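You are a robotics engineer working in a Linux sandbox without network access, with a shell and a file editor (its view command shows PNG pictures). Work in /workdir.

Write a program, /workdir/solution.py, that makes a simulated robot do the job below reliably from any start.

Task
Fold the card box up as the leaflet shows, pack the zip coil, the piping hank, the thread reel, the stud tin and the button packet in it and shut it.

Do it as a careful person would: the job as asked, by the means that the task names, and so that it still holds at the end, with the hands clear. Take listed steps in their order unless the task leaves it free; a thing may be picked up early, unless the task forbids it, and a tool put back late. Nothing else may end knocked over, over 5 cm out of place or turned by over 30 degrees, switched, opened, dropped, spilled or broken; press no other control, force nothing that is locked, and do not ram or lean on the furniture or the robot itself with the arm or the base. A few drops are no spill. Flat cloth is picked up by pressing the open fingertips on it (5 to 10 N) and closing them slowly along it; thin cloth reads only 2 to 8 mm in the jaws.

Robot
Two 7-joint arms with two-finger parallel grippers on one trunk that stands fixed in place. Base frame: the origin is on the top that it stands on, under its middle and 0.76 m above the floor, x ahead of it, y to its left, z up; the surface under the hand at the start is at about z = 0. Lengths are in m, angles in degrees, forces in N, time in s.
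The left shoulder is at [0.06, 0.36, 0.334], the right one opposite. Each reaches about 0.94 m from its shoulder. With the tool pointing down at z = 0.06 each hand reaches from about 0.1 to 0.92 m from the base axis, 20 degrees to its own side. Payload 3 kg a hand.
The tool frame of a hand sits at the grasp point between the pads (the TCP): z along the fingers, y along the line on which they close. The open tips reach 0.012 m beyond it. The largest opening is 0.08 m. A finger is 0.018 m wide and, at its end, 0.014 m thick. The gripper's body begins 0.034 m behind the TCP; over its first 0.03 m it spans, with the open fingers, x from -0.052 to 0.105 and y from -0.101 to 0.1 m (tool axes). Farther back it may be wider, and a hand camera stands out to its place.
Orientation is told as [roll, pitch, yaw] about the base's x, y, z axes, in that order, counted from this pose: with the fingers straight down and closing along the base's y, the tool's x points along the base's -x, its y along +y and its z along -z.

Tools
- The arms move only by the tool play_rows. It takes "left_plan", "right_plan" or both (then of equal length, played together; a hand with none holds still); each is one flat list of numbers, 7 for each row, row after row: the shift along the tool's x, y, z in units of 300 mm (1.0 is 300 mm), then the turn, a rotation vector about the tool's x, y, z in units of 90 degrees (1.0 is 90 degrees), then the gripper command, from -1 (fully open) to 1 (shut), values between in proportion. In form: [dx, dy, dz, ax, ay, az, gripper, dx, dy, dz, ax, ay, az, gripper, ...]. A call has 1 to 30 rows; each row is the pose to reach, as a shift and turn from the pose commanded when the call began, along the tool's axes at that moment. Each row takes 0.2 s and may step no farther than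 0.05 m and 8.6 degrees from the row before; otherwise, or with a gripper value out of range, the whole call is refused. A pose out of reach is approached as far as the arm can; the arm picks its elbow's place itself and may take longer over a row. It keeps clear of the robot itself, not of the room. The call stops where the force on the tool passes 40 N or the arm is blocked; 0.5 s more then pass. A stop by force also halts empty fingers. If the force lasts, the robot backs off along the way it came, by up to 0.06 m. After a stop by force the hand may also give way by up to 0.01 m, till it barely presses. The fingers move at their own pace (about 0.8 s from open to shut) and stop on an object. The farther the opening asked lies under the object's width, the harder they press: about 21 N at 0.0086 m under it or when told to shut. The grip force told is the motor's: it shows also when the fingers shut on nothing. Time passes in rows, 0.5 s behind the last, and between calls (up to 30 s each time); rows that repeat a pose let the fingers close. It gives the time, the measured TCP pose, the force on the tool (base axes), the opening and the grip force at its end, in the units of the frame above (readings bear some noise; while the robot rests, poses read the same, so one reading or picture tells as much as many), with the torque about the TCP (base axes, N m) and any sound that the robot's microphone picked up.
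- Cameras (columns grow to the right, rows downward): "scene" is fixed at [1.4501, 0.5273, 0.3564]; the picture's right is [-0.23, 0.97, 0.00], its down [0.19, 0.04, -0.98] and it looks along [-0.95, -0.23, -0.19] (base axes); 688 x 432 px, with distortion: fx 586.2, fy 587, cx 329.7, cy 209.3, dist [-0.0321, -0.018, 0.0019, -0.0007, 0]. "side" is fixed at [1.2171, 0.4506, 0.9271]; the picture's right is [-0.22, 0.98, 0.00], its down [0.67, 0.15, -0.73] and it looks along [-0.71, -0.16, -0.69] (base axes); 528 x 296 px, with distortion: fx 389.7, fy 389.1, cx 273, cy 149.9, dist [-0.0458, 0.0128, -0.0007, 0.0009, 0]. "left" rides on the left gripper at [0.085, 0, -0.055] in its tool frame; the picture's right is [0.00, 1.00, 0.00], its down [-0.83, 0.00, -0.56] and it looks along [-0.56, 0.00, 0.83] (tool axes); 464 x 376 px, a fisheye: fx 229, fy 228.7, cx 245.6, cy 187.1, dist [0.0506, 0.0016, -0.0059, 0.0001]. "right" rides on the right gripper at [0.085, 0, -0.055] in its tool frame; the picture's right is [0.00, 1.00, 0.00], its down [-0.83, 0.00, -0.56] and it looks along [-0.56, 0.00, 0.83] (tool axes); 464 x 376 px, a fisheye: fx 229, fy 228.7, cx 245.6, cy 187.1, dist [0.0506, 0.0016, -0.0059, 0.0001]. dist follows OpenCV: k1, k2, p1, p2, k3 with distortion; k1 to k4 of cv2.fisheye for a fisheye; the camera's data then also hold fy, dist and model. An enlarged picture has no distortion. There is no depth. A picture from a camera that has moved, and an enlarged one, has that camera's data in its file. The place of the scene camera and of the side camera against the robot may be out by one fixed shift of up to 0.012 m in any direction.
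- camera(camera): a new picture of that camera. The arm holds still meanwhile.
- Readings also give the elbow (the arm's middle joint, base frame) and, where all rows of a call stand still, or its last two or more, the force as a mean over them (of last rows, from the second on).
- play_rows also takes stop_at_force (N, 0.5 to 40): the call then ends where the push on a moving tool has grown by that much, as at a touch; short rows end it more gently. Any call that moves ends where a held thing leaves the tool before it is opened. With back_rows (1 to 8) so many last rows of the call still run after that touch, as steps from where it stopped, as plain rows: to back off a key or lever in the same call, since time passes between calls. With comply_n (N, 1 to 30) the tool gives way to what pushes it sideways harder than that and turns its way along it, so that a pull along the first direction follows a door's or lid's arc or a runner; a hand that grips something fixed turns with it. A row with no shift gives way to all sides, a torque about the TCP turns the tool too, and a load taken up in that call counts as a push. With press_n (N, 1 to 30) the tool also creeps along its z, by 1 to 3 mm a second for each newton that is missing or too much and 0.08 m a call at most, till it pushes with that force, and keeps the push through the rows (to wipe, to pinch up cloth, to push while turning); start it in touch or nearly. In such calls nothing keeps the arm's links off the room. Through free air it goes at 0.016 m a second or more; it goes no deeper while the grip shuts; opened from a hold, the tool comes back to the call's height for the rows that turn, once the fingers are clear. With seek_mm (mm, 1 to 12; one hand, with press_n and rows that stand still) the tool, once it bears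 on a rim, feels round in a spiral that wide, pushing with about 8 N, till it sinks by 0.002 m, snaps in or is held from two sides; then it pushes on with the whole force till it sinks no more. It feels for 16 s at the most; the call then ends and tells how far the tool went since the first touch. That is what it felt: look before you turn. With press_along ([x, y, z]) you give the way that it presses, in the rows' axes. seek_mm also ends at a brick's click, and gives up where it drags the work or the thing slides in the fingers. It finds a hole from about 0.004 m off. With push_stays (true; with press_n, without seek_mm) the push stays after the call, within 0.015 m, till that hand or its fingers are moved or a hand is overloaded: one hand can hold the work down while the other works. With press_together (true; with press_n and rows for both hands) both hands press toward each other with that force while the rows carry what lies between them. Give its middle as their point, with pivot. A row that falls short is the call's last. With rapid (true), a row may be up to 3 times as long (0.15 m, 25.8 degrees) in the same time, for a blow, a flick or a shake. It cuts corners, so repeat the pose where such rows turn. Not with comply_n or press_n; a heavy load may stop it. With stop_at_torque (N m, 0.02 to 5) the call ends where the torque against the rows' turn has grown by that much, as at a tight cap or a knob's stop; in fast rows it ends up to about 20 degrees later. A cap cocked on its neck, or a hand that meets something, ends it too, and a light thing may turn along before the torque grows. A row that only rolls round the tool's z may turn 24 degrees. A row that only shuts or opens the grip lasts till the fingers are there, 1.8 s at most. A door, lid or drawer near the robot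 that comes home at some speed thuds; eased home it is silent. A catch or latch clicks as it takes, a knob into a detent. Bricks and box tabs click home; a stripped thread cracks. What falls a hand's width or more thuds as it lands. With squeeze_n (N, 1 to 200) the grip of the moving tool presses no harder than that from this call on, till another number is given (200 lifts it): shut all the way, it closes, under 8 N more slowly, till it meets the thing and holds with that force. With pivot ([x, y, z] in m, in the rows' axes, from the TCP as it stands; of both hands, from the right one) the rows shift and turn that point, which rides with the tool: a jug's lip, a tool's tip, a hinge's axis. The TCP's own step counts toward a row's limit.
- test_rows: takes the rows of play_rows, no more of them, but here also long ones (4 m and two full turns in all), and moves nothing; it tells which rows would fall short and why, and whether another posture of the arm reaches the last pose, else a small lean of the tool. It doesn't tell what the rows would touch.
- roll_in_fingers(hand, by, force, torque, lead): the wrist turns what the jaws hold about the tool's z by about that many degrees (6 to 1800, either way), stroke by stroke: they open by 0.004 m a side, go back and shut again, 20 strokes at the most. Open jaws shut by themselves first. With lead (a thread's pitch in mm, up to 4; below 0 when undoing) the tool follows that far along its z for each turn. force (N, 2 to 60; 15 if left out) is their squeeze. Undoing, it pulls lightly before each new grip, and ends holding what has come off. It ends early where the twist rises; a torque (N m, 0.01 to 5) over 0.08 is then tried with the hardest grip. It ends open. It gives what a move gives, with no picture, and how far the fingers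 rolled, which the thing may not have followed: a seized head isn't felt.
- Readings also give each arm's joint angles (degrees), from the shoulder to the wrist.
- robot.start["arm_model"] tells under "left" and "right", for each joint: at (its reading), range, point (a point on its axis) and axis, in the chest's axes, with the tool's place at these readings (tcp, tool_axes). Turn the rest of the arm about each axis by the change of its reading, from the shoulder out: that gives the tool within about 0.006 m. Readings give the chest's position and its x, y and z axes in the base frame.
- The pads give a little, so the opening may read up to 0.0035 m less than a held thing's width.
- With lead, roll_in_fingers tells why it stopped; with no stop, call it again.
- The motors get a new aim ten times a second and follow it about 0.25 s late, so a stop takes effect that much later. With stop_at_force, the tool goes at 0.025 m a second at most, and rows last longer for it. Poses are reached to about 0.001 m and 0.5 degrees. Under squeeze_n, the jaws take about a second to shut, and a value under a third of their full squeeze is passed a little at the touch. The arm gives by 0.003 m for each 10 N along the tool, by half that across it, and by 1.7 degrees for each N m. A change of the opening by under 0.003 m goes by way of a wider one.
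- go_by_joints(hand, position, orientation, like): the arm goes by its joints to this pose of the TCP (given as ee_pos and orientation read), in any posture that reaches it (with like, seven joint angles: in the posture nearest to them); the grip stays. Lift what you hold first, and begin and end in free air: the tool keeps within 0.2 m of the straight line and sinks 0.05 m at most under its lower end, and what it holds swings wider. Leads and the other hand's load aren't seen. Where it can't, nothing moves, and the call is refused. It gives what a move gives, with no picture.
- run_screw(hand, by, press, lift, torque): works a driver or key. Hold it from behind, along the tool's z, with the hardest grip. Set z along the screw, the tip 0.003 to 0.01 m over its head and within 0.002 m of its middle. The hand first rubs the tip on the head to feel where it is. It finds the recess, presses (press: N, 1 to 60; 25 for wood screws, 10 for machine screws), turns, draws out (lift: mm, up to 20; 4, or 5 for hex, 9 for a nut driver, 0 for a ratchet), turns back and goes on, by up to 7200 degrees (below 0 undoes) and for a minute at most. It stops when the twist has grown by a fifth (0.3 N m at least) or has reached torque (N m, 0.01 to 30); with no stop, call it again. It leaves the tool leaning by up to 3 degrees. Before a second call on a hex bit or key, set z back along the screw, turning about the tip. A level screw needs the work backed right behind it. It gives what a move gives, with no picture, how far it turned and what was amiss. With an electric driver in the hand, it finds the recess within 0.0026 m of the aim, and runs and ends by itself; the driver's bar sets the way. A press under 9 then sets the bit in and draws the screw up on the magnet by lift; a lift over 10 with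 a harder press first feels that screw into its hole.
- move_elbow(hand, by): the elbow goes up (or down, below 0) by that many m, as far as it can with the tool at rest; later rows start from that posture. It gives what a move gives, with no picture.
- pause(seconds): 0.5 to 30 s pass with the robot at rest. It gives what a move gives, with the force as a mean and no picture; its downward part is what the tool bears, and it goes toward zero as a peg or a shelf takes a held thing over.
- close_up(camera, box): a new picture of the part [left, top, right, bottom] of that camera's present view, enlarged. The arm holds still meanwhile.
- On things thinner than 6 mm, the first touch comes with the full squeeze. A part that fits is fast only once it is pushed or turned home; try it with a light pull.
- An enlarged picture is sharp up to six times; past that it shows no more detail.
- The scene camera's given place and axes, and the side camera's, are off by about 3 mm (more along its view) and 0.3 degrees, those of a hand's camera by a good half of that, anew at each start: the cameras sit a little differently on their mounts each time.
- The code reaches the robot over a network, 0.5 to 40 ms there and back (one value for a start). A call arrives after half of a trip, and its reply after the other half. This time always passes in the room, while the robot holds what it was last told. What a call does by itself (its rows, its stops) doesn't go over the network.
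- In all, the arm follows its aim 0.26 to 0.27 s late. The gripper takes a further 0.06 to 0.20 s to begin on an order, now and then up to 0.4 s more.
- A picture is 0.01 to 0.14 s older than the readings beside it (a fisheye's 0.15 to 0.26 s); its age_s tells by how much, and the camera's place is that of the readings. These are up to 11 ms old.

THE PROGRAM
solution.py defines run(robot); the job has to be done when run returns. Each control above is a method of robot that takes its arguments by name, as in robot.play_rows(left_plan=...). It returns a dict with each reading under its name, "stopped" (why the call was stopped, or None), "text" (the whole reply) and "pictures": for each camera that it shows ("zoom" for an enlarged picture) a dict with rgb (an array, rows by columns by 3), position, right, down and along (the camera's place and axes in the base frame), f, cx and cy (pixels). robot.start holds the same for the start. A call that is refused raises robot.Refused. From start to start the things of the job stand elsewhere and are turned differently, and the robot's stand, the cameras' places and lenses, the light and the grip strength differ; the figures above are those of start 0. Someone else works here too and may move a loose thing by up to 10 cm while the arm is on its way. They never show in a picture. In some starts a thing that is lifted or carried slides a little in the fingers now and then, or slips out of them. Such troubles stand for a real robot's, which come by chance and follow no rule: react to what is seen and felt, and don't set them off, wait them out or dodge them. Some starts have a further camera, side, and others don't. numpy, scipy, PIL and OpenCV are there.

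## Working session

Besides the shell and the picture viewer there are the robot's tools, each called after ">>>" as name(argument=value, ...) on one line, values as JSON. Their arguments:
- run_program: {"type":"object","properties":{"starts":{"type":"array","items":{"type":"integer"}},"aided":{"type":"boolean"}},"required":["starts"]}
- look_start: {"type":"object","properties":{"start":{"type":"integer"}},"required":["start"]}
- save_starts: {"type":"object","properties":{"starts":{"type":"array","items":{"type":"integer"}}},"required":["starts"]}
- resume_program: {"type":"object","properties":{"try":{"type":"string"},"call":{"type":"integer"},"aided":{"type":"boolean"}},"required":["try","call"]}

Start 0 reads:
time: 0.0
left_ee_pos: [0.38, 0.4568, 0.2575]
left_orientation: [0.0, 0.0, 0.0]
left_force: [-0.2, 0.3, -0.5]
left_torque: [-0.02, 0.01, -0.01]
left_grip_width: 0.08
left_grasp_force: 0.0
left_joint angles: [-21.1, -33.1, 4.6, 162.3, 3.3, 50.7, -19.3]
left_elbow: [-0.0327, 0.3152, 0.6432]
right_ee_pos: [0.4767, 0.0908, 0.2786]
right_orientation: [0.0, 0.0, 0.0]
right_force: [0.0, -0.2, -0.2]
right_torque: [-0.01, -0.04, 0.01]
right_grip_width: 0.08
right_grasp_force: 0.2
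right_joint angles: [43.2, 14.1, 4.3, 108.1, -1.2, 57.8, 48.0]
right_elbow: [0.1713, -0.2456, 0.6196]
chest position: [-0.0, -0.0, 0.3341]
chest axes: [[1.0, 0.0004, 0.0], [-0.0004, 1.0, 0.0], [0.0, 0.0, 1.0]]
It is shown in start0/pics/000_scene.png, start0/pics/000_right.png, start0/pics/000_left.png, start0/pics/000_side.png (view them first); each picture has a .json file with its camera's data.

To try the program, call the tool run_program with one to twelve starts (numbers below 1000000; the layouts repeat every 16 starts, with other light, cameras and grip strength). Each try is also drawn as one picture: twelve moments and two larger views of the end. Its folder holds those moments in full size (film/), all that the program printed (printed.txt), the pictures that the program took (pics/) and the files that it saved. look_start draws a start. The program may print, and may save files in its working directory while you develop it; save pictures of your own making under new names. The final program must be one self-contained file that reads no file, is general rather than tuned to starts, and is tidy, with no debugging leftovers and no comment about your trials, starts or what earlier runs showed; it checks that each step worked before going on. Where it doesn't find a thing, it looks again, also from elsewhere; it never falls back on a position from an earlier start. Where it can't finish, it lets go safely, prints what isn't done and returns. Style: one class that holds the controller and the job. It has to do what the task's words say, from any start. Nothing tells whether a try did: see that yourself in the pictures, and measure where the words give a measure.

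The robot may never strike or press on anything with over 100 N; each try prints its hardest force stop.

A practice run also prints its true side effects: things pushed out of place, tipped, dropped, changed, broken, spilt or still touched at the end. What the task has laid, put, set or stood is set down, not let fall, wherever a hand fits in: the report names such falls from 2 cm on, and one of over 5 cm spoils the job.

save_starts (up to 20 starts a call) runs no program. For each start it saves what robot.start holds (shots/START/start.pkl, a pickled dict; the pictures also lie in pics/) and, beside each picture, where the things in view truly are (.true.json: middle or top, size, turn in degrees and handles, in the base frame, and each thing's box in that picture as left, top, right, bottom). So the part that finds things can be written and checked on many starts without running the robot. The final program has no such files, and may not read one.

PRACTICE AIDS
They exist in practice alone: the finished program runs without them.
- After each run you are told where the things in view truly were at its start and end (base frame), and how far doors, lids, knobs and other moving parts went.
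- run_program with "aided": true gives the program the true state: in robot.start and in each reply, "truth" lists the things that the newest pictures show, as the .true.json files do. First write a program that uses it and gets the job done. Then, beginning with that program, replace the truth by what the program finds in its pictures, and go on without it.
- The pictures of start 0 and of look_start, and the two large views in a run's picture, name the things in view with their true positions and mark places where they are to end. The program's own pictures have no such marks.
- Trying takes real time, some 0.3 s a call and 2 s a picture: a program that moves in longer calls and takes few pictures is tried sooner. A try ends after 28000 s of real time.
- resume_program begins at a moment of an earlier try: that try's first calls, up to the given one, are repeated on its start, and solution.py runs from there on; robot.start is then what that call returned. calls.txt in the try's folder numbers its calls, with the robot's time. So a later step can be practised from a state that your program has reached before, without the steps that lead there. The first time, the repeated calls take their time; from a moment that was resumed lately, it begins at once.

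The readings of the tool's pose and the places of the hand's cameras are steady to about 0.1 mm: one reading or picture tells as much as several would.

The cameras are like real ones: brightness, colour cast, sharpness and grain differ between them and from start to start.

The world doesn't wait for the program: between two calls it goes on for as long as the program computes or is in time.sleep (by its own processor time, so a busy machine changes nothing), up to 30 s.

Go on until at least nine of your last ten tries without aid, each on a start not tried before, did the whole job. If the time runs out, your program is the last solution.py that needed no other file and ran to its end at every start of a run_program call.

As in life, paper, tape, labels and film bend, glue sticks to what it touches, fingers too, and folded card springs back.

```bash
cd /workdir; ls -laR . | head -60; nproc; free -g; python3 -c "import cv2, scipy, numpy; print(cv2.__version__, scipy.__version__, numpy.__version__)"
```

```text
.:
total 16
drwxr-xr-x  4 agent agent 4096 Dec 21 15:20 .
drwxr-xr-x 22 root  root  4096 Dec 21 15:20 ..
drwxr-xr-x  2 agent agent 4096 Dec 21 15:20 pics
drwxr-xr-x  3 agent agent 4096 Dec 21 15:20 start0

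./pics:
total 8
drwxr-xr-x 2 agent agent 4096 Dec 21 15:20 .
drwxr-xr-x 4 agent agent 4096 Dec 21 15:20 ..

./start0:
total 12
drwxr-xr-x 3 agent agent 4096 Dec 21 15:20 .
drwxr-xr-x 4 agent agent 4096 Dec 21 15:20 ..
drwxr-xr-x 2 agent agent 4096 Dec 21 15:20 pics

./start0/pics:
total 1044
drwxr-xr-x 2 agent agent   4096 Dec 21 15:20 .
drwxr-xr-x 3 agent agent   4096 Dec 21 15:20 ..
-rw-r--r-- 1 agent agent    272 Jan  1  1970 000_left.json
-rw-r--r-- 1 agent agent 225524 Jan  1  1970 000_left.png
-rw-r--r-- 1 agent agent    272 Jan  1  1970 000_right.json
-rw-r--r-- 1 agent agent 238046 Jan  1  1970 000_right.png
-rw-r--r-- 1 agent agent    276 Jan  1  1970 000_scene.json
-rw-r--r-- 1 agent agent 358292 Jan  1  1970 000_scene.png
-rw-r--r-- 1 agent agent    277 Jan  1  1970 000_side.json
-rw-r--r-- 1 agent agent 211028 Jan  1  1970 000_side.png
2
               total        used        free      shared  buff/cache   available
Mem:               3           0           3           0           0           3
Swap:              0           0           0
4.12.0 1.16.1 2.3.5
```

View /workdir/start0/pics/000_scene.png

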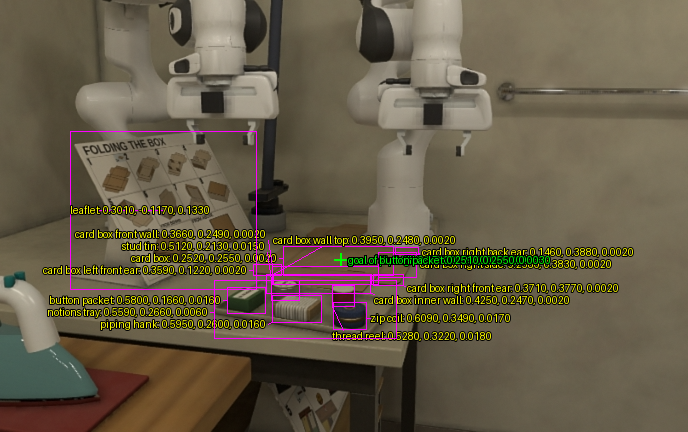

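View /workdir/start0/pics/000_side.png

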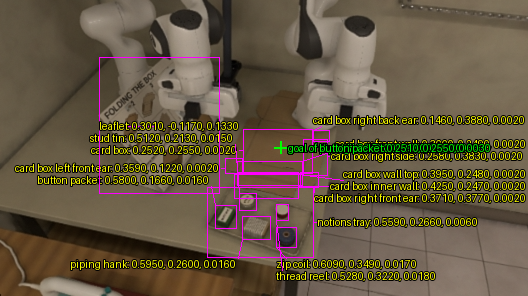

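View /workdir/start0/pics/000_left.png

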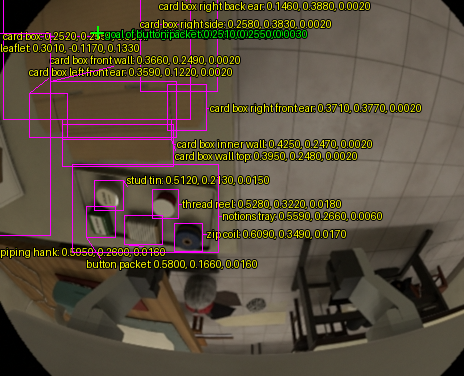

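View /workdir/start0/pics/000_right.png

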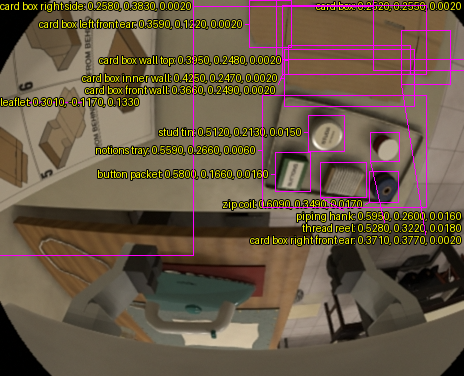

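>>> save_starts(starts=[0,1,2,3,4,5,6,7,8,9,10,11,12,13,14,15])

```text
shots/0: start.pkl, pics/000_scene.true.json, pics/000_right.true.json, pics/000_left.true.json, pics/000_side.true.json
shots/1: start.pkl, pics/000_scene.true.json, pics/000_right.true.json, pics/000_left.true.json, pics/000_side.true.json
shots/2: start.pkl, pics/000_scene.true.json, pics/000_right.true.json, pics/000_left.true.json, pics/000_side.true.json
shots/3: start.pkl, pics/000_scene.true.json, pics/000_right.true.json, pics/000_left.true.json, pics/000_side.true.json
shots/4: start.pkl, pics/000_scene.true.json, pics/000_right.true.json, pics/000_left.true.json, pics/000_side.true.json
shots/5: start.pkl, pics/000_scene.true.json, pics/000_right.true.json, pics/000_left.true.json, pics/000_side.true.json
shots/6: start.pkl, pics/000_scene.true.json, pics/000_right.true.json, pics/000_left.true.json, pics/000_side.true.json
shots/7: start.pkl, pics/000_scene.true.json, pics/000_right.true.json, pics/000_left.true.json, pics/000_side.true.json
shots/8: start.pkl, pics/000_scene.true.json, pics/000_right.true.json, pics/000_left.true.json, pics/000_side.true.json
shots/9: start.pkl, pics/000_scene.true.json, pics/000_right.true.json, pics/000_left.true.json, pics/000_side.true.json
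shots/10: start.pkl, pics/000_scene.true.json, pics/000_right.true.json, pics/000_left.true.json, pics/000_side.true.json
shots/11: start.pkl, pics/000_scene.true.json, pics/000_right.true.json, pics/000_left.true.json, pics/000_side.true.json
shots/12: start.pkl, pics/000_scene.true.json, pics/000_right.true.json, pics/000_left.true.json, pics/000_side.true.json
shots/13: start.pkl, pics/000_scene.true.json, pics/000_right.true.json, pics/000_left.true.json, pics/000_side.true.json
shots/14: start.pkl, pics/000_scene.true.json, pics/000_right.true.json, pics/000_left.true.json, pics/000_side.true.json
shots/15: start.pkl, pics/000_scene.true.json, pics/000_right.true.json, pics/000_left.true.json, pics/000_side.true.json
```

```bash
cd /workdir; cat start0/pics/*.json; ls -R shots | head -40
```

```text
{"position": [0.2952, 0.4573, 0.3119], "right": [-0.0002, 1.0, 0.0007], "down": [0.8274, -0.0002, 0.5615], "along": [0.5615, 0.0007, -0.8274], "f": 229.0, "cx": 245.6, "cy": 187.1, "fy": 228.7, "dist": [0.0506, 0.0016, -0.0059, 0.0001], "model": "fisheye", "age_s": 0.229}{"position": [0.3914, 0.0908, 0.3346], "right": [-0.0002, 1.0, 0.0006], "down": [0.8274, -0.0003, 0.5615], "along": [0.5615, 0.0005, -0.8274], "f": 229.0, "cx": 245.6, "cy": 187.1, "fy": 228.7, "dist": [0.0506, 0.0016, -0.0059, 0.0001], "model": "fisheye", "age_s": 0.228}{"position": [1.4501, 0.5273, 0.3564], "right": [-0.2337, 0.9723, 0.0], "down": [0.1857, 0.0446, -0.9816], "along": [-0.9544, -0.2294, -0.191], "f": 586.2, "cx": 329.7, "cy": 209.3, "fy": 587.0, "dist": [-0.0321, -0.018, 0.0019, -0.0007, 0], "model": "radial", "age_s": 0.023}{"position": [1.2171, 0.4506, 0.9271], "right": [-0.2153, 0.9765, 0.0], "down": [0.6706, 0.1479, -0.7269], "along": [-0.7099, -0.1565, -0.6867], "f": 389.7, "cx":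 273.0, "cy": 149.9, "fy": 389.1, "dist": [-0.0458, 0.0128, -0.0007, 0.0009, 0], "model": "radial", "age_s": 0.021}shots:
0
1
10
11
12
13
14
15
2
3
4
5
6
7
8
9

shots/0:
pics
start.pkl

shots/0/pics:
000_left.json
000_left.png
000_left.true.json
000_right.json
000_right.png
000_right.true.json
000_scene.json
000_scene.png
000_scene.true.json
000_side.json
000_side.png
000_side.true.json

shots/1:
pics
start.pkl
```

```bash
cd /workdir; python3 -c "
import json
for c in ['scene','side','left','right']:
    d=json.load(open(f'shots/0/pics/000_{c}.true.json'))
    print(c)
    for t in (d if isinstance(d,list) else d.items()): print('  ',t)
"
python3 -c "
import pickle
d=pickle.load(open('shots/0/start.pkl','rb'))
for k,v in d.items():
    if k=='pictures':
        for c,p in v.items(): print(c,{a:(b.shape if a=='rgb' else b) for a,b in p.items()})
    else: print(k,':',v)
"
```

```text
scene
   ('time_s', 0.0)
   ('things', [{'name': 'card box', 'centre': [0.252, 0.255, 0.002], 'size': [0.203, 0.173, 0.003], 'yaw': 87.0, 'tilt': 0, 'foot_top_z': [0.0, 0.003], 'box': [283, 246, 393, 275]}, {'name': 'zip coil', 'centre': [0.609, 0.349, 0.017], 'size': [0.05, 0.05, 0.026], 'yaw': 171.0, 'tilt': 0, 'foot_top_z': [0.004, 0.03], 'box': [333, 302, 366, 329]}, {'name': 'card box inside', 'top': [0.251, 0.255, 0.003], 'size': [0.176, 0.136], 'yaw': 87.0}, {'name': 'piping hank', 'centre': [0.595, 0.26, 0.016], 'size': [0.052, 0.066, 0.024], 'yaw': 171.0, 'tilt': 0, 'foot_top_z': [0.004, 0.028], 'box': [272, 295, 321, 322]}, {'name': 'thread reel', 'centre': [0.528, 0.322, 0.018], 'size': [0.038, 0.038, 0.028], 'yaw': 171.0, 'tilt': 0, 'foot_top_z': [0.004, 0.032], 'box': [332, 285, 354, 306]}, {'name': 'stud tin', 'centre': [0.512, 0.213, 0.015], 'size': [0.05, 0.05, 0.022], 'yaw':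 171.0, 'tilt': 0, 'foot_top_z': [0.004, 0.026], 'box': [271, 280, 299, 300]}, {'name': 'button packet', 'centre': [0.58, 0.166, 0.016], 'size': [0.055, 0.04, 0.024], 'yaw': 171.0, 'tilt': 0, 'foot_top_z': [0.004, 0.028], 'box': [227, 287, 265, 313]}, {'name': 'card box right front ear', 'centre': [0.371, 0.377, 0.002], 'handles': [[0.393, 0.372, 0.002]], 'moves': 'turns', 'axis': [-0.05, -1.0, 0.0], 'pivot': [0.342, 0.379, 0.002], 'now': -0.0, 'shut_open': [90.0, 0.0], 'box': [373, 274, 403, 285]}, {'name': 'card box right side', 'centre': [0.258, 0.383, 0.002], 'moves': 'turns', 'axis': [1.0, -0.05, 0.0], 'pivot': [0.257, 0.356, 0.002], 'now': 0.0, 'shut_open': [90.0, 0.0], 'box': [378, 252, 416, 277]}, {'name': 'card box left front ear', 'centre': [0.359, 0.122, 0.002], 'handles': [[0.382, 0.131, 0.002]], 'moves': 'turns', 'axis': [-0.05, -1.0, 0.0], 'pivot': [0.329, 0.122, 0.002], 'now': -0.0, 'shut_open': [90.0, 0.0], 'box': [253, 264, 281, 275]}, {'name': 'card box inner wall', 'centre': [0.425, 0.247, 0.002], 'handles': [[0.443, 0.246, 0.002]], 'moves': 'turns', 'axis': [-0.05, -1.0, 0.0], 'pivot': [0.399, 0.248, 0.002], 'now': -0.0, 'shut_open': [90.0, 0.0], 'box': [266, 274, 370, 293]}, {'name': 'card box wall top', 'centre': [0.395, 0.248, 0.002], 'moves': 'turns', 'axis': [-0.05, -1.0, 0.0], 'pivot': [0.392, 0.248, 0.002], 'now': -0.0, 'shut_open': [90.0, 0.0], 'box': [273, 274, 371, 284]}, {'name': 'card box front wall', 'centre': [0.366, 0.249, 0.002], 'moves': 'turns', 'axis': [-0.05, -1.0, 0.0], 'pivot': [0.339, 0.251, 0.002], 'now': -0.0, 'shut_open': [90.0, 0.0], 'box': [272, 266, 378, 284]}, {'name': 'leaflet', 'centre': [0.301, -0.117, 0.133], 'size': [0.42, 0.193, 0.265], 'yaw': 172.0, 'tilt': 0, 'foot_top_z': [0.0, 0.265], 'box': [70, 131, 256, 289]},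 {'name': 'notions tray', 'centre': [0.559, 0.266, 0.006], 'size': [0.16, 0.27, 0.012], 'yaw': 171.0, 'tilt': 0, 'foot_top_z': [0.0, 0.012], 'box': [214, 280, 396, 338]}, {'name': 'card box right back ear', 'centre': [0.146, 0.388, 0.002], 'handles': [[0.123, 0.385, 0.002]], 'moves': 'turns', 'axis': [0.05, 1.0, 0.0], 'pivot': [0.175, 0.387, 0.002], 'now': 0.0, 'shut_open': [90.0, 0.0], 'box': [395, 247, 418, 254]}])
side
   ('time_s', 0.0)
   ('things', [{'name': 'card box', 'centre': [0.252, 0.255, 0.002], 'size': [0.203, 0.173, 0.003], 'yaw': 87.0, 'tilt': 0, 'foot_top_z': [0.0, 0.003], 'box': [243, 129, 312, 173]}, {'name': 'zip coil', 'centre': [0.609, 0.349, 0.017], 'size': [0.05, 0.05, 0.026], 'yaw': 171.0, 'tilt': 0, 'foot_top_z': [0.004, 0.03], 'box': [276, 227, 296, 247]}, {'name': 'card box inside', 'top': [0.251, 0.255, 0.003], 'size': [0.176, 0.136], 'yaw': 87.0}, {'name': 'piping hank', 'centre': [0.595, 0.26, 0.016], 'size': [0.052, 0.066, 0.024], 'yaw': 171.0, 'tilt': 0, 'foot_top_z': [0.004, 0.028], 'box': [242, 216, 270, 239]}, {'name': 'thread reel', 'centre': [0.528, 0.322, 0.018], 'size': [0.038, 0.038, 0.028], 'yaw': 171.0, 'tilt': 0, 'foot_top_z': [0.004, 0.032], 'box': [276, 204, 288, 220]}, {'name': 'stud tin', 'centre': [0.512, 0.213, 0.015], 'size': [0.05, 0.05, 0.022], 'yaw': 171.0, 'tilt': 0, 'foot_top_z': [0.004, 0.026], 'box': [239, 193, 256, 210]}, {'name': 'button packet', 'centre': [0.58, 0.166, 0.016], 'size': [0.055, 0.04, 0.024], 'yaw': 171.0, 'tilt': 0, 'foot_top_z': [0.004, 0.028], 'box': [215, 205, 236, 228]}, {'name': 'card box right front ear', 'centre': [0.371, 0.377, 0.002], 'handles': [[0.393, 0.372, 0.002]], 'moves': 'turns', 'axis': [-0.05, -1.0, 0.0], 'pivot': [0.342, 0.379, 0.002], 'now': -0.0, 'shut_open': [90.0, 0.0], 'box':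 [300, 172, 318, 187]}, {'name': 'card box right side', 'centre': [0.258, 0.383, 0.002], 'moves': 'turns', 'axis': [1.0, -0.05, 0.0], 'pivot': [0.257, 0.356, 0.002], 'now': 0.0, 'shut_open': [90.0, 0.0], 'box': [303, 139, 327, 175]}, {'name': 'card box left front ear', 'centre': [0.359, 0.122, 0.002], 'handles': [[0.382, 0.131, 0.002]], 'moves': 'turns', 'axis': [-0.05, -1.0, 0.0], 'pivot': [0.329, 0.122, 0.002], 'now': -0.0, 'shut_open': [90.0, 0.0], 'box': [225, 158, 242, 173]}, {'name': 'card box inner wall', 'centre': [0.425, 0.247, 0.002], 'handles': [[0.443, 0.246, 0.002]], 'moves': 'turns', 'axis': [-0.05, -1.0, 0.0], 'pivot': [0.399, 0.248, 0.002], 'now': -0.0, 'shut_open': [90.0, 0.0], 'box': [234, 174, 298, 198]}, {'name': 'card box wall top', 'centre': [0.395, 0.248, 0.002], 'moves': 'turns', 'axis': [-0.05, -1.0, 0.0], 'pivot': [0.392, 0.248, 0.002], 'now': -0.0, 'shut_open': [90.0, 0.0], 'box': [238, 172, 298, 185]}, {'name': 'card box front wall', 'centre': [0.366, 0.249, 0.002], 'moves': 'turns', 'axis': [-0.05, -1.0, 0.0], 'pivot': [0.339, 0.251, 0.002], 'now': -0.0, 'shut_open': [90.0, 0.0], 'box': [237, 161, 302, 185]}, {'name': 'leaflet', 'centre': [0.301, -0.117, 0.133], 'size': [0.42, 0.193, 0.265], 'yaw': 172.0, 'tilt': 0, 'foot_top_z': [0.0, 0.265], 'box': [99, 57, 219, 193]}, {'name': 'notions tray', 'centre': [0.559, 0.266, 0.006], 'size': [0.16, 0.27, 0.012], 'yaw': 171.0, 'tilt': 0, 'foot_top_z': [0.0, 0.012], 'box': [207, 187, 313, 257]}, {'name': 'card box right back ear', 'centre': [0.146, 0.388, 0.002], 'handles': [[0.123, 0.385, 0.002]], 'moves': 'turns', 'axis': [0.05, 1.0, 0.0], 'pivot': [0.175, 0.387, 0.002], 'now': 0.0, 'shut_open': [90.0, 0.0], 'box': [313, 130, 329, 141]}])
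left
   ('time_s', 0.0)
   ('things', [{'name': 'card box', 'centre': [0.252, 0.255, 0.002], 'size': [0.203, 0.173, 0.003], 'yaw': 87.0, 'tilt': 0, 'foot_top_z': [0.0, 0.003], 'box': [3, -51, 190, 119]}, {'name': 'zip coil', 'centre': [0.609, 0.349, 0.017], 'size': [0.05, 0.05, 0.026], 'yaw': 171.0, 'tilt': 0, 'foot_top_z': [0.004, 0.03], 'box': [174, 223, 202, 251]}, {'name': 'card box inside', 'top': [0.251, 0.255, 0.003], 'size': [0.176, 0.136], 'yaw': 87.0}, {'name': 'piping hank', 'centre': [0.595, 0.26, 0.016], 'size': [0.052, 0.066, 0.024], 'yaw': 171.0, 'tilt': 0, 'foot_top_z': [0.004, 0.028], 'box': [124, 215, 162, 244]}, {'name': 'thread reel', 'centre': [0.528, 0.322, 0.018], 'size': [0.038, 0.038, 0.028], 'yaw': 171.0, 'tilt': 0, 'foot_top_z': [0.004, 0.032], 'box': [152, 189, 178, 218]}, {'name': 'stud tin', 'centre': [0.512, 0.213, 0.015], 'size': [0.05, 0.05, 0.022], 'yaw': 171.0, 'tilt': 0, 'foot_top_z': [0.004, 0.026], 'box': [94, 180, 123, 210]}, {'name': 'button packet', 'centre': [0.58, 0.166, 0.016], 'size': [0.055, 0.04, 0.024], 'yaw': 171.0, 'tilt': 0, 'foot_top_z': [0.004, 0.028], 'box': [86, 206, 115, 237]}, {'name': 'card box right front ear', 'centre': [0.371, 0.377, 0.002], 'handles': [[0.393, 0.372, 0.002]], 'moves': 'turns', 'axis': [-0.05, -1.0, 0.0], 'pivot': [0.342, 0.379, 0.002], 'now': -0.0, 'shut_open': [90.0, 0.0], 'box': [167, 84, 206, 130]}, {'name': 'card box right side', 'centre': [0.258, 0.383, 0.002], 'moves': 'turns', 'axis': [1.0, -0.05, 0.0], 'pivot': [0.257, 0.356, 0.002], 'now': 0.0, 'shut_open': [90.0, 0.0], 'box': [140, -44, 217, 91]}, {'name': 'card box left front ear', 'centre': [0.359, 0.122, 0.002], 'handles': [[0.382, 0.131, 0.002]], 'moves': 'turns', 'axis': [-0.05, -1.0, 0.0], 'pivot': [0.329, 0.122, 0.002], 'now':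 -0.0, 'shut_open': [90.0, 0.0], 'box': [29, 93, 67, 137]}, {'name': 'card box inner wall', 'centre': [0.425, 0.247, 0.002], 'handles': [[0.443, 0.246, 0.002]], 'moves': 'turns', 'axis': [-0.05, -1.0, 0.0], 'pivot': [0.399, 0.248, 0.002], 'now': -0.0, 'shut_open': [90.0, 0.0], 'box': [62, 124, 173, 166]}, {'name': 'card box wall top', 'centre': [0.395, 0.248, 0.002], 'moves': 'turns', 'axis': [-0.05, -1.0, 0.0], 'pivot': [0.392, 0.248, 0.002], 'now': -0.0, 'shut_open': [90.0, 0.0], 'box': [62, 119, 171, 139]}, {'name': 'card box front wall', 'centre': [0.366, 0.249, 0.002], 'moves': 'turns', 'axis': [-0.05, -1.0, 0.0], 'pivot': [0.339, 0.251, 0.002], 'now': -0.0, 'shut_open': [90.0, 0.0], 'box': [50, 81, 176, 137]}, {'name': 'leaflet', 'centre': [0.301, -0.117, 0.133], 'size': [0.42, 0.193, 0.265], 'yaw': 172.0, 'tilt': 0, 'foot_top_z': [0.0, 0.265], 'box': [-27, 33, 50, 235]}, {'name': 'notions tray', 'centre': [0.559, 0.266, 0.006], 'size': [0.16, 0.27, 0.012], 'yaw': 171.0, 'tilt': 0, 'foot_top_z': [0.0, 0.012], 'box': [72, 164, 218, 252]}, {'name': 'card box right back ear', 'centre': [0.146, 0.388, 0.002], 'handles': [[0.123, 0.385, 0.002]], 'moves': 'turns', 'axis': [0.05, 1.0, 0.0], 'pivot': [0.175, 0.387, 0.002], 'now': 0.0, 'shut_open': [90.0, 0.0], 'box': [159, -83, 214, -35]}])
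right
   ('time_s', 0.0)
   ('things', [{'name': 'card box', 'centre': [0.252, 0.255, 0.002], 'size': [0.203, 0.173, 0.003], 'yaw': 87.0, 'tilt': 0, 'foot_top_z': [0.0, 0.003], 'box': [276, -86, 473, 59]}, {'name': 'zip coil', 'centre': [0.609, 0.349, 0.017], 'size': [0.05, 0.05, 0.026], 'yaw': 171.0, 'tilt': 0, 'foot_top_z': [0.004, 0.03], 'box': [369, 171, 398, 202]}, {'name': 'card box inside', 'top': [0.251, 0.255, 0.003], 'size': [0.176, 0.136], 'yaw': 87.0}, {'name': 'piping hank', 'centre': [0.595, 0.26, 0.016], 'size': [0.052, 0.066, 0.024], 'yaw': 171.0, 'tilt': 0, 'foot_top_z': [0.004, 0.028], 'box': [320, 162, 366, 197]}, {'name': 'thread reel', 'centre': [0.528, 0.322, 0.018], 'size': [0.038, 0.038, 0.028], 'yaw': 171.0, 'tilt': 0, 'foot_top_z': [0.004, 0.032], 'box': [370, 132, 399, 161]}, {'name': 'stud tin', 'centre': [0.512, 0.213, 0.015], 'size': [0.05, 0.05, 0.022], 'yaw': 171.0, 'tilt': 0, 'foot_top_z': [0.004, 0.026], 'box': [308, 115, 344, 151]}, {'name': 'button packet', 'centre': [0.58, 0.166, 0.016], 'size': [0.055, 0.04, 0.024], 'yaw': 171.0, 'tilt': 0, 'foot_top_z': [0.004, 0.028], 'box': [275, 152, 310, 191]}, {'name': 'card box right front ear', 'centre': [0.371, 0.377, 0.002], 'handles': [[0.393, 0.372, 0.002]], 'moves': 'turns', 'axis': [-0.05, -1.0, 0.0], 'pivot': [0.342, 0.379, 0.002], 'now': -0.0, 'shut_open': [90.0, 0.0], 'box': [401, 30, 450, 84]}, {'name': 'card box right side', 'centre': [0.258, 0.383, 0.002], 'moves': 'turns', 'axis': [1.0, -0.05, 0.0], 'pivot': [0.257, 0.356, 0.002], 'now': 0.0, 'shut_open': [90.0, 0.0], 'box': [373, -67, 495, 70]}, {'name': 'card box left front ear', 'centre': [0.359, 0.122, 0.002], 'handles': [[0.382, 0.131, 0.002]], 'moves': 'turns', 'axis': [-0.05, -1.0, 0.0], 'pivot': [0.329, 0.122, 0.002], 'now':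 -0.0, 'shut_open': [90.0, 0.0], 'box': [249, 0, 291, 47]}, {'name': 'card box inner wall', 'centre': [0.425, 0.247, 0.002], 'handles': [[0.443, 0.246, 0.002]], 'moves': 'turns', 'axis': [-0.05, -1.0, 0.0], 'pivot': [0.399, 0.248, 0.002], 'now': -0.0, 'shut_open': [90.0, 0.0], 'box': [284, 49, 414, 106]}, {'name': 'card box wall top', 'centre': [0.395, 0.248, 0.002], 'moves': 'turns', 'axis': [-0.05, -1.0, 0.0], 'pivot': [0.392, 0.248, 0.002], 'now': -0.0, 'shut_open': [90.0, 0.0], 'box': [288, 45, 410, 74]}, {'name': 'card box front wall', 'centre': [0.366, 0.249, 0.002], 'moves': 'turns', 'axis': [-0.05, -1.0, 0.0], 'pivot': [0.339, 0.251, 0.002], 'now': -0.0, 'shut_open': [90.0, 0.0], 'box': [282, 5, 426, 74]}, {'name': 'leaflet', 'centre': [0.301, -0.117, 0.133], 'size': [0.42, 0.193, 0.265], 'yaw': 172.0, 'tilt': 0, 'foot_top_z': [0.0, 0.265], 'box': [-27, -83, 193, 255]}, {'name': 'notions tray', 'centre': [0.559, 0.266, 0.006], 'size': [0.16, 0.27, 0.012], 'yaw': 171.0, 'tilt': 0, 'foot_top_z': [0.0, 0.012], 'box': [262, 95, 426, 207]}, {'name': 'card box right back ear', 'centre': [0.146, 0.388, 0.002], 'handles': [[0.123, 0.385, 0.002]], 'moves': 'turns', 'axis': [0.05, 1.0, 0.0], 'pivot': [0.175, 0.387, 0.002], 'now': 0.0, 'shut_open': [90.0, 0.0]}])
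stopped : None
text : time: 0.0
left_ee_pos: [0.38, 0.4568, 0.2575]
left_orientation: [0.0, 0.0, 0.0]
left_force: [-0.2, 0.3, -0.5]
left_torque: [-0.02, 0.01, -0.01]
left_grip_width: 0.08
left_grasp_force: 0.0
left_joint angles: [-21.1, -33.1, 4.6, 162.3, 3.3, 50.7, -19.3]
left_elbow: [-0.0327, 0.3152, 0.6432]
right_ee_pos: [0.4767, 0.0908, 0.2786]
right_orientation: [0.0, 0.0, 0.0]
right_force: [0.0, -0.2, -0.2]
right_torque: [-0.01, -0.04, 0.01]
right_grip_width: 0.08
right_grasp_force: 0.2
right_joint angles: [43.2, 14.1, 4.3, 108.1, -1.2, 57.8, 48.0]
right_elbow: [0.1713, -0.2456, 0.6196]
chest position: [-0.0, -0.0, 0.3341]
chest axes: [[1.0, 0.0004, 0.0], [-0.0004, 1.0, 0.0], [0.0, 0.0, 1.0]]
time : 0.0
left_ee_pos : [0.38, 0.4568, 0.2575]
left_orientation : [0.0, 0.0, 0.0]
left_force : [-0.2, 0.3, -0.5]
left_torque : [-0.02, 0.01, -0.01]
left_grip_width : 0.08
left_grasp_force : 0.0
left_joint angles : [-21.1, -33.1, 4.6, 162.3, 3.3, 50.7, -19.3]
left_elbow : [-0.0327, 0.3152, 0.6432]
right_ee_pos : [0.4767, 0.0908, 0.2786]
right_orientation : [0.0, 0.0, 0.0]
right_force : [0.0, -0.2, -0.2]
right_torque : [-0.01, -0.04, 0.01]
right_grip_width : 0.08
right_grasp_force : 0.2
right_joint angles : [43.2, 14.1, 4.3, 108.1, -1.2, 57.8, 48.0]
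right_elbow : [0.1713, -0.2456, 0.6196]
chest position : [-0.0, -0.0, 0.3341]
chest axes : [[1.0, 0.0004, 0.0], [-0.0004, 1.0, 0.0], [0.0, 0.0, 1.0]]
scene {'position': array([1.4501, 0.5273, 0.3564]), 'right': array([-0.2337,  0.9723,  0.    ]), 'down': array([ 0.1857,  0.0446, -0.9816]), 'along': array([-0.9544, -0.2294, -0.191 ]), 'f': 586.2, 'cx': 329.7, 'cy': 209.3, 'fy': 587.0, 'dist': array([-0.0321, -0.018 ,  0.0019, -0.0007,  0.    ]), 'model': 'radial', 'age_s': 0.023, 'rgb': (432, 688, 3)}
right {'position': array([0.3914, 0.0908, 0.3346]), 'right': array([-2.e-04,  1.e+00,  6.e-04]), 'down': array([ 8.274e-01, -3.000e-04,  5.615e-01]), 'along': array([ 5.615e-01,  5.000e-04, -8.274e-01]), 'f': 229.0, 'cx': 245.6, 'cy': 187.1, 'fy': 228.7, 'dist': array([ 0.0506,  0.0016, -0.0059,  0.0001]), 'model': 'fisheye', 'age_s': 0.228, 'rgb': (376, 464, 3)}
left {'position': array([0.2952, 0.4573, 0.3119]), 'right': array([-2.e-04,  1.e+00,  7.e-04]), 'down': array([ 8.274e-01, -2.000e-04,  5.615e-01]), 'along': array([ 5.615e-01,  7.000e-04, -8.274e-01]), 'f': 229.0, 'cx': 245.6, 'cy': 187.1, 'fy': 228.7, 'dist': array([ 0.0506,  0.0016, -0.0059,  0.0001]), 'model': 'fisheye', 'age_s': 0.229, 'rgb': (376, 464, 3)}
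side {'position': array([1.2171, 0.4506, 0.9271]), 'right': array([-0.2153,  0.9765,  0.    ]), 'down': array([ 0.6706,  0.1479, -0.7269]), 'along': array([-0.7099, -0.1565, -0.6867]), 'f': 389.7, 'cx': 273.0, 'cy': 149.9, 'fy': 389.1, 'dist': array([-0.0458,  0.0128, -0.0007,  0.0009,  0.    ]), 'model': 'radial', 'age_s': 0.021, 'rgb': (296, 528, 3)}
arm_model : {'left': {'at': [-21.12, -33.08, 4.62, 162.3, 3.26, 50.74, -19.28], 'range': [[-164.0, 164.0], [-99.0, 99.0], [-164.0, 164.0], [6.0, 174.0], [-164.0, 164.0], [-33.0, 179.0], [-209.0, 119.0]], 'point': [[0.06, 0.36, 0.0], [0.06, 0.36, 0.0], [-0.1009, 0.2979, 0.2648], [-0.0342, 0.3165, 0.3097], [0.2971, 0.4276, 0.1304], [0.2971, 0.4276, 0.1304], [0.3802, 0.4567, 0.0234]], 'axis': [[0.0, 0.0, -1.0], [-0.3603, 0.9328, 0.0], [0.5091, 0.1966, -0.838], [-0.2962, 0.9541, 0.0439], [-0.7307, -0.256, 0.6329], [-0.3307, 0.9438, 0.0], [0.0, 0.0, 1.0]], 'slides': [False, False, False, False, False, False, False], 'tcp': [0.3802, 0.4567, -0.0766], 'tool_axes': [[-1.0, -0.0005, 0.0], [-0.0005, 1.0, 0.0], [0.0, 0.0, -1.0]]}, 'right': {'at': [43.22, 14.1, 4.32, 108.14, -1.24, 57.81, 48.05], 'range': [[-164.0, 164.0], [-99.0, 99.0], [-164.0, 164.0], [6.0, 174.0], [-164.0, 164.0], [-33.0, 179.0], [-209.0, 119.0]], 'point': [[0.06, -0.36, 0.0], [0.06, -0.36, 0.0], [0.1161, -0.3073, 0.3065], [0.17, -0.2481, 0.2865], [0.4178, 0.0251, 0.1517], [0.4178, 0.0251, 0.1517], [0.4766, 0.0906, 0.0447]], 'axis': [[0.0, 0.0, 1.0], [-0.6847, 0.7288, 0.0], [0.1775, 0.1668, 0.9699], [-0.7361, 0.6767, 0.0184], [0.5655, 0.6296, -0.5328], [-0.7439, 0.6683, 0.0], [0.0, 0.0, -1.0]], 'slides': [False, False, False, False, False, False, False], 'tcp': [0.4766, 0.0906, -0.0553], 'tool_axes': [[-1.0, -0.0004, 0.0], [-0.0004, 1.0, 0.0], [0.0, 0.0, -1.0]]}}
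```

```bash
cd /workdir; mkdir -p w; python3 -c "
from PIL import Image
ims=[Image.open(f'shots/{i}/pics/000_scene.png') for i in range(16)]
print([i.size for i in ims])
W=Image.new('RGB',(688*3,432*3))
for i in range(9): W.paste(ims[i],((i%3)*688,(i//3)*432))
W.save('w/m0.png')
W=Image.new('RGB',(688*3,432*3))
for i in range(9,16): W.paste(ims[i],((i%3)*688,((i-9)//3)*432))
W.save('w/m1.png')
"
```

```text
[(688, 432), (688, 432), (688, 432), (688, 432), (688, 432), (688, 432), (688, 432), (688, 432), (688, 432), (688, 432), (688, 432), (688, 432), (688, 432), (688, 432), (688, 432), (688, 432)]
```

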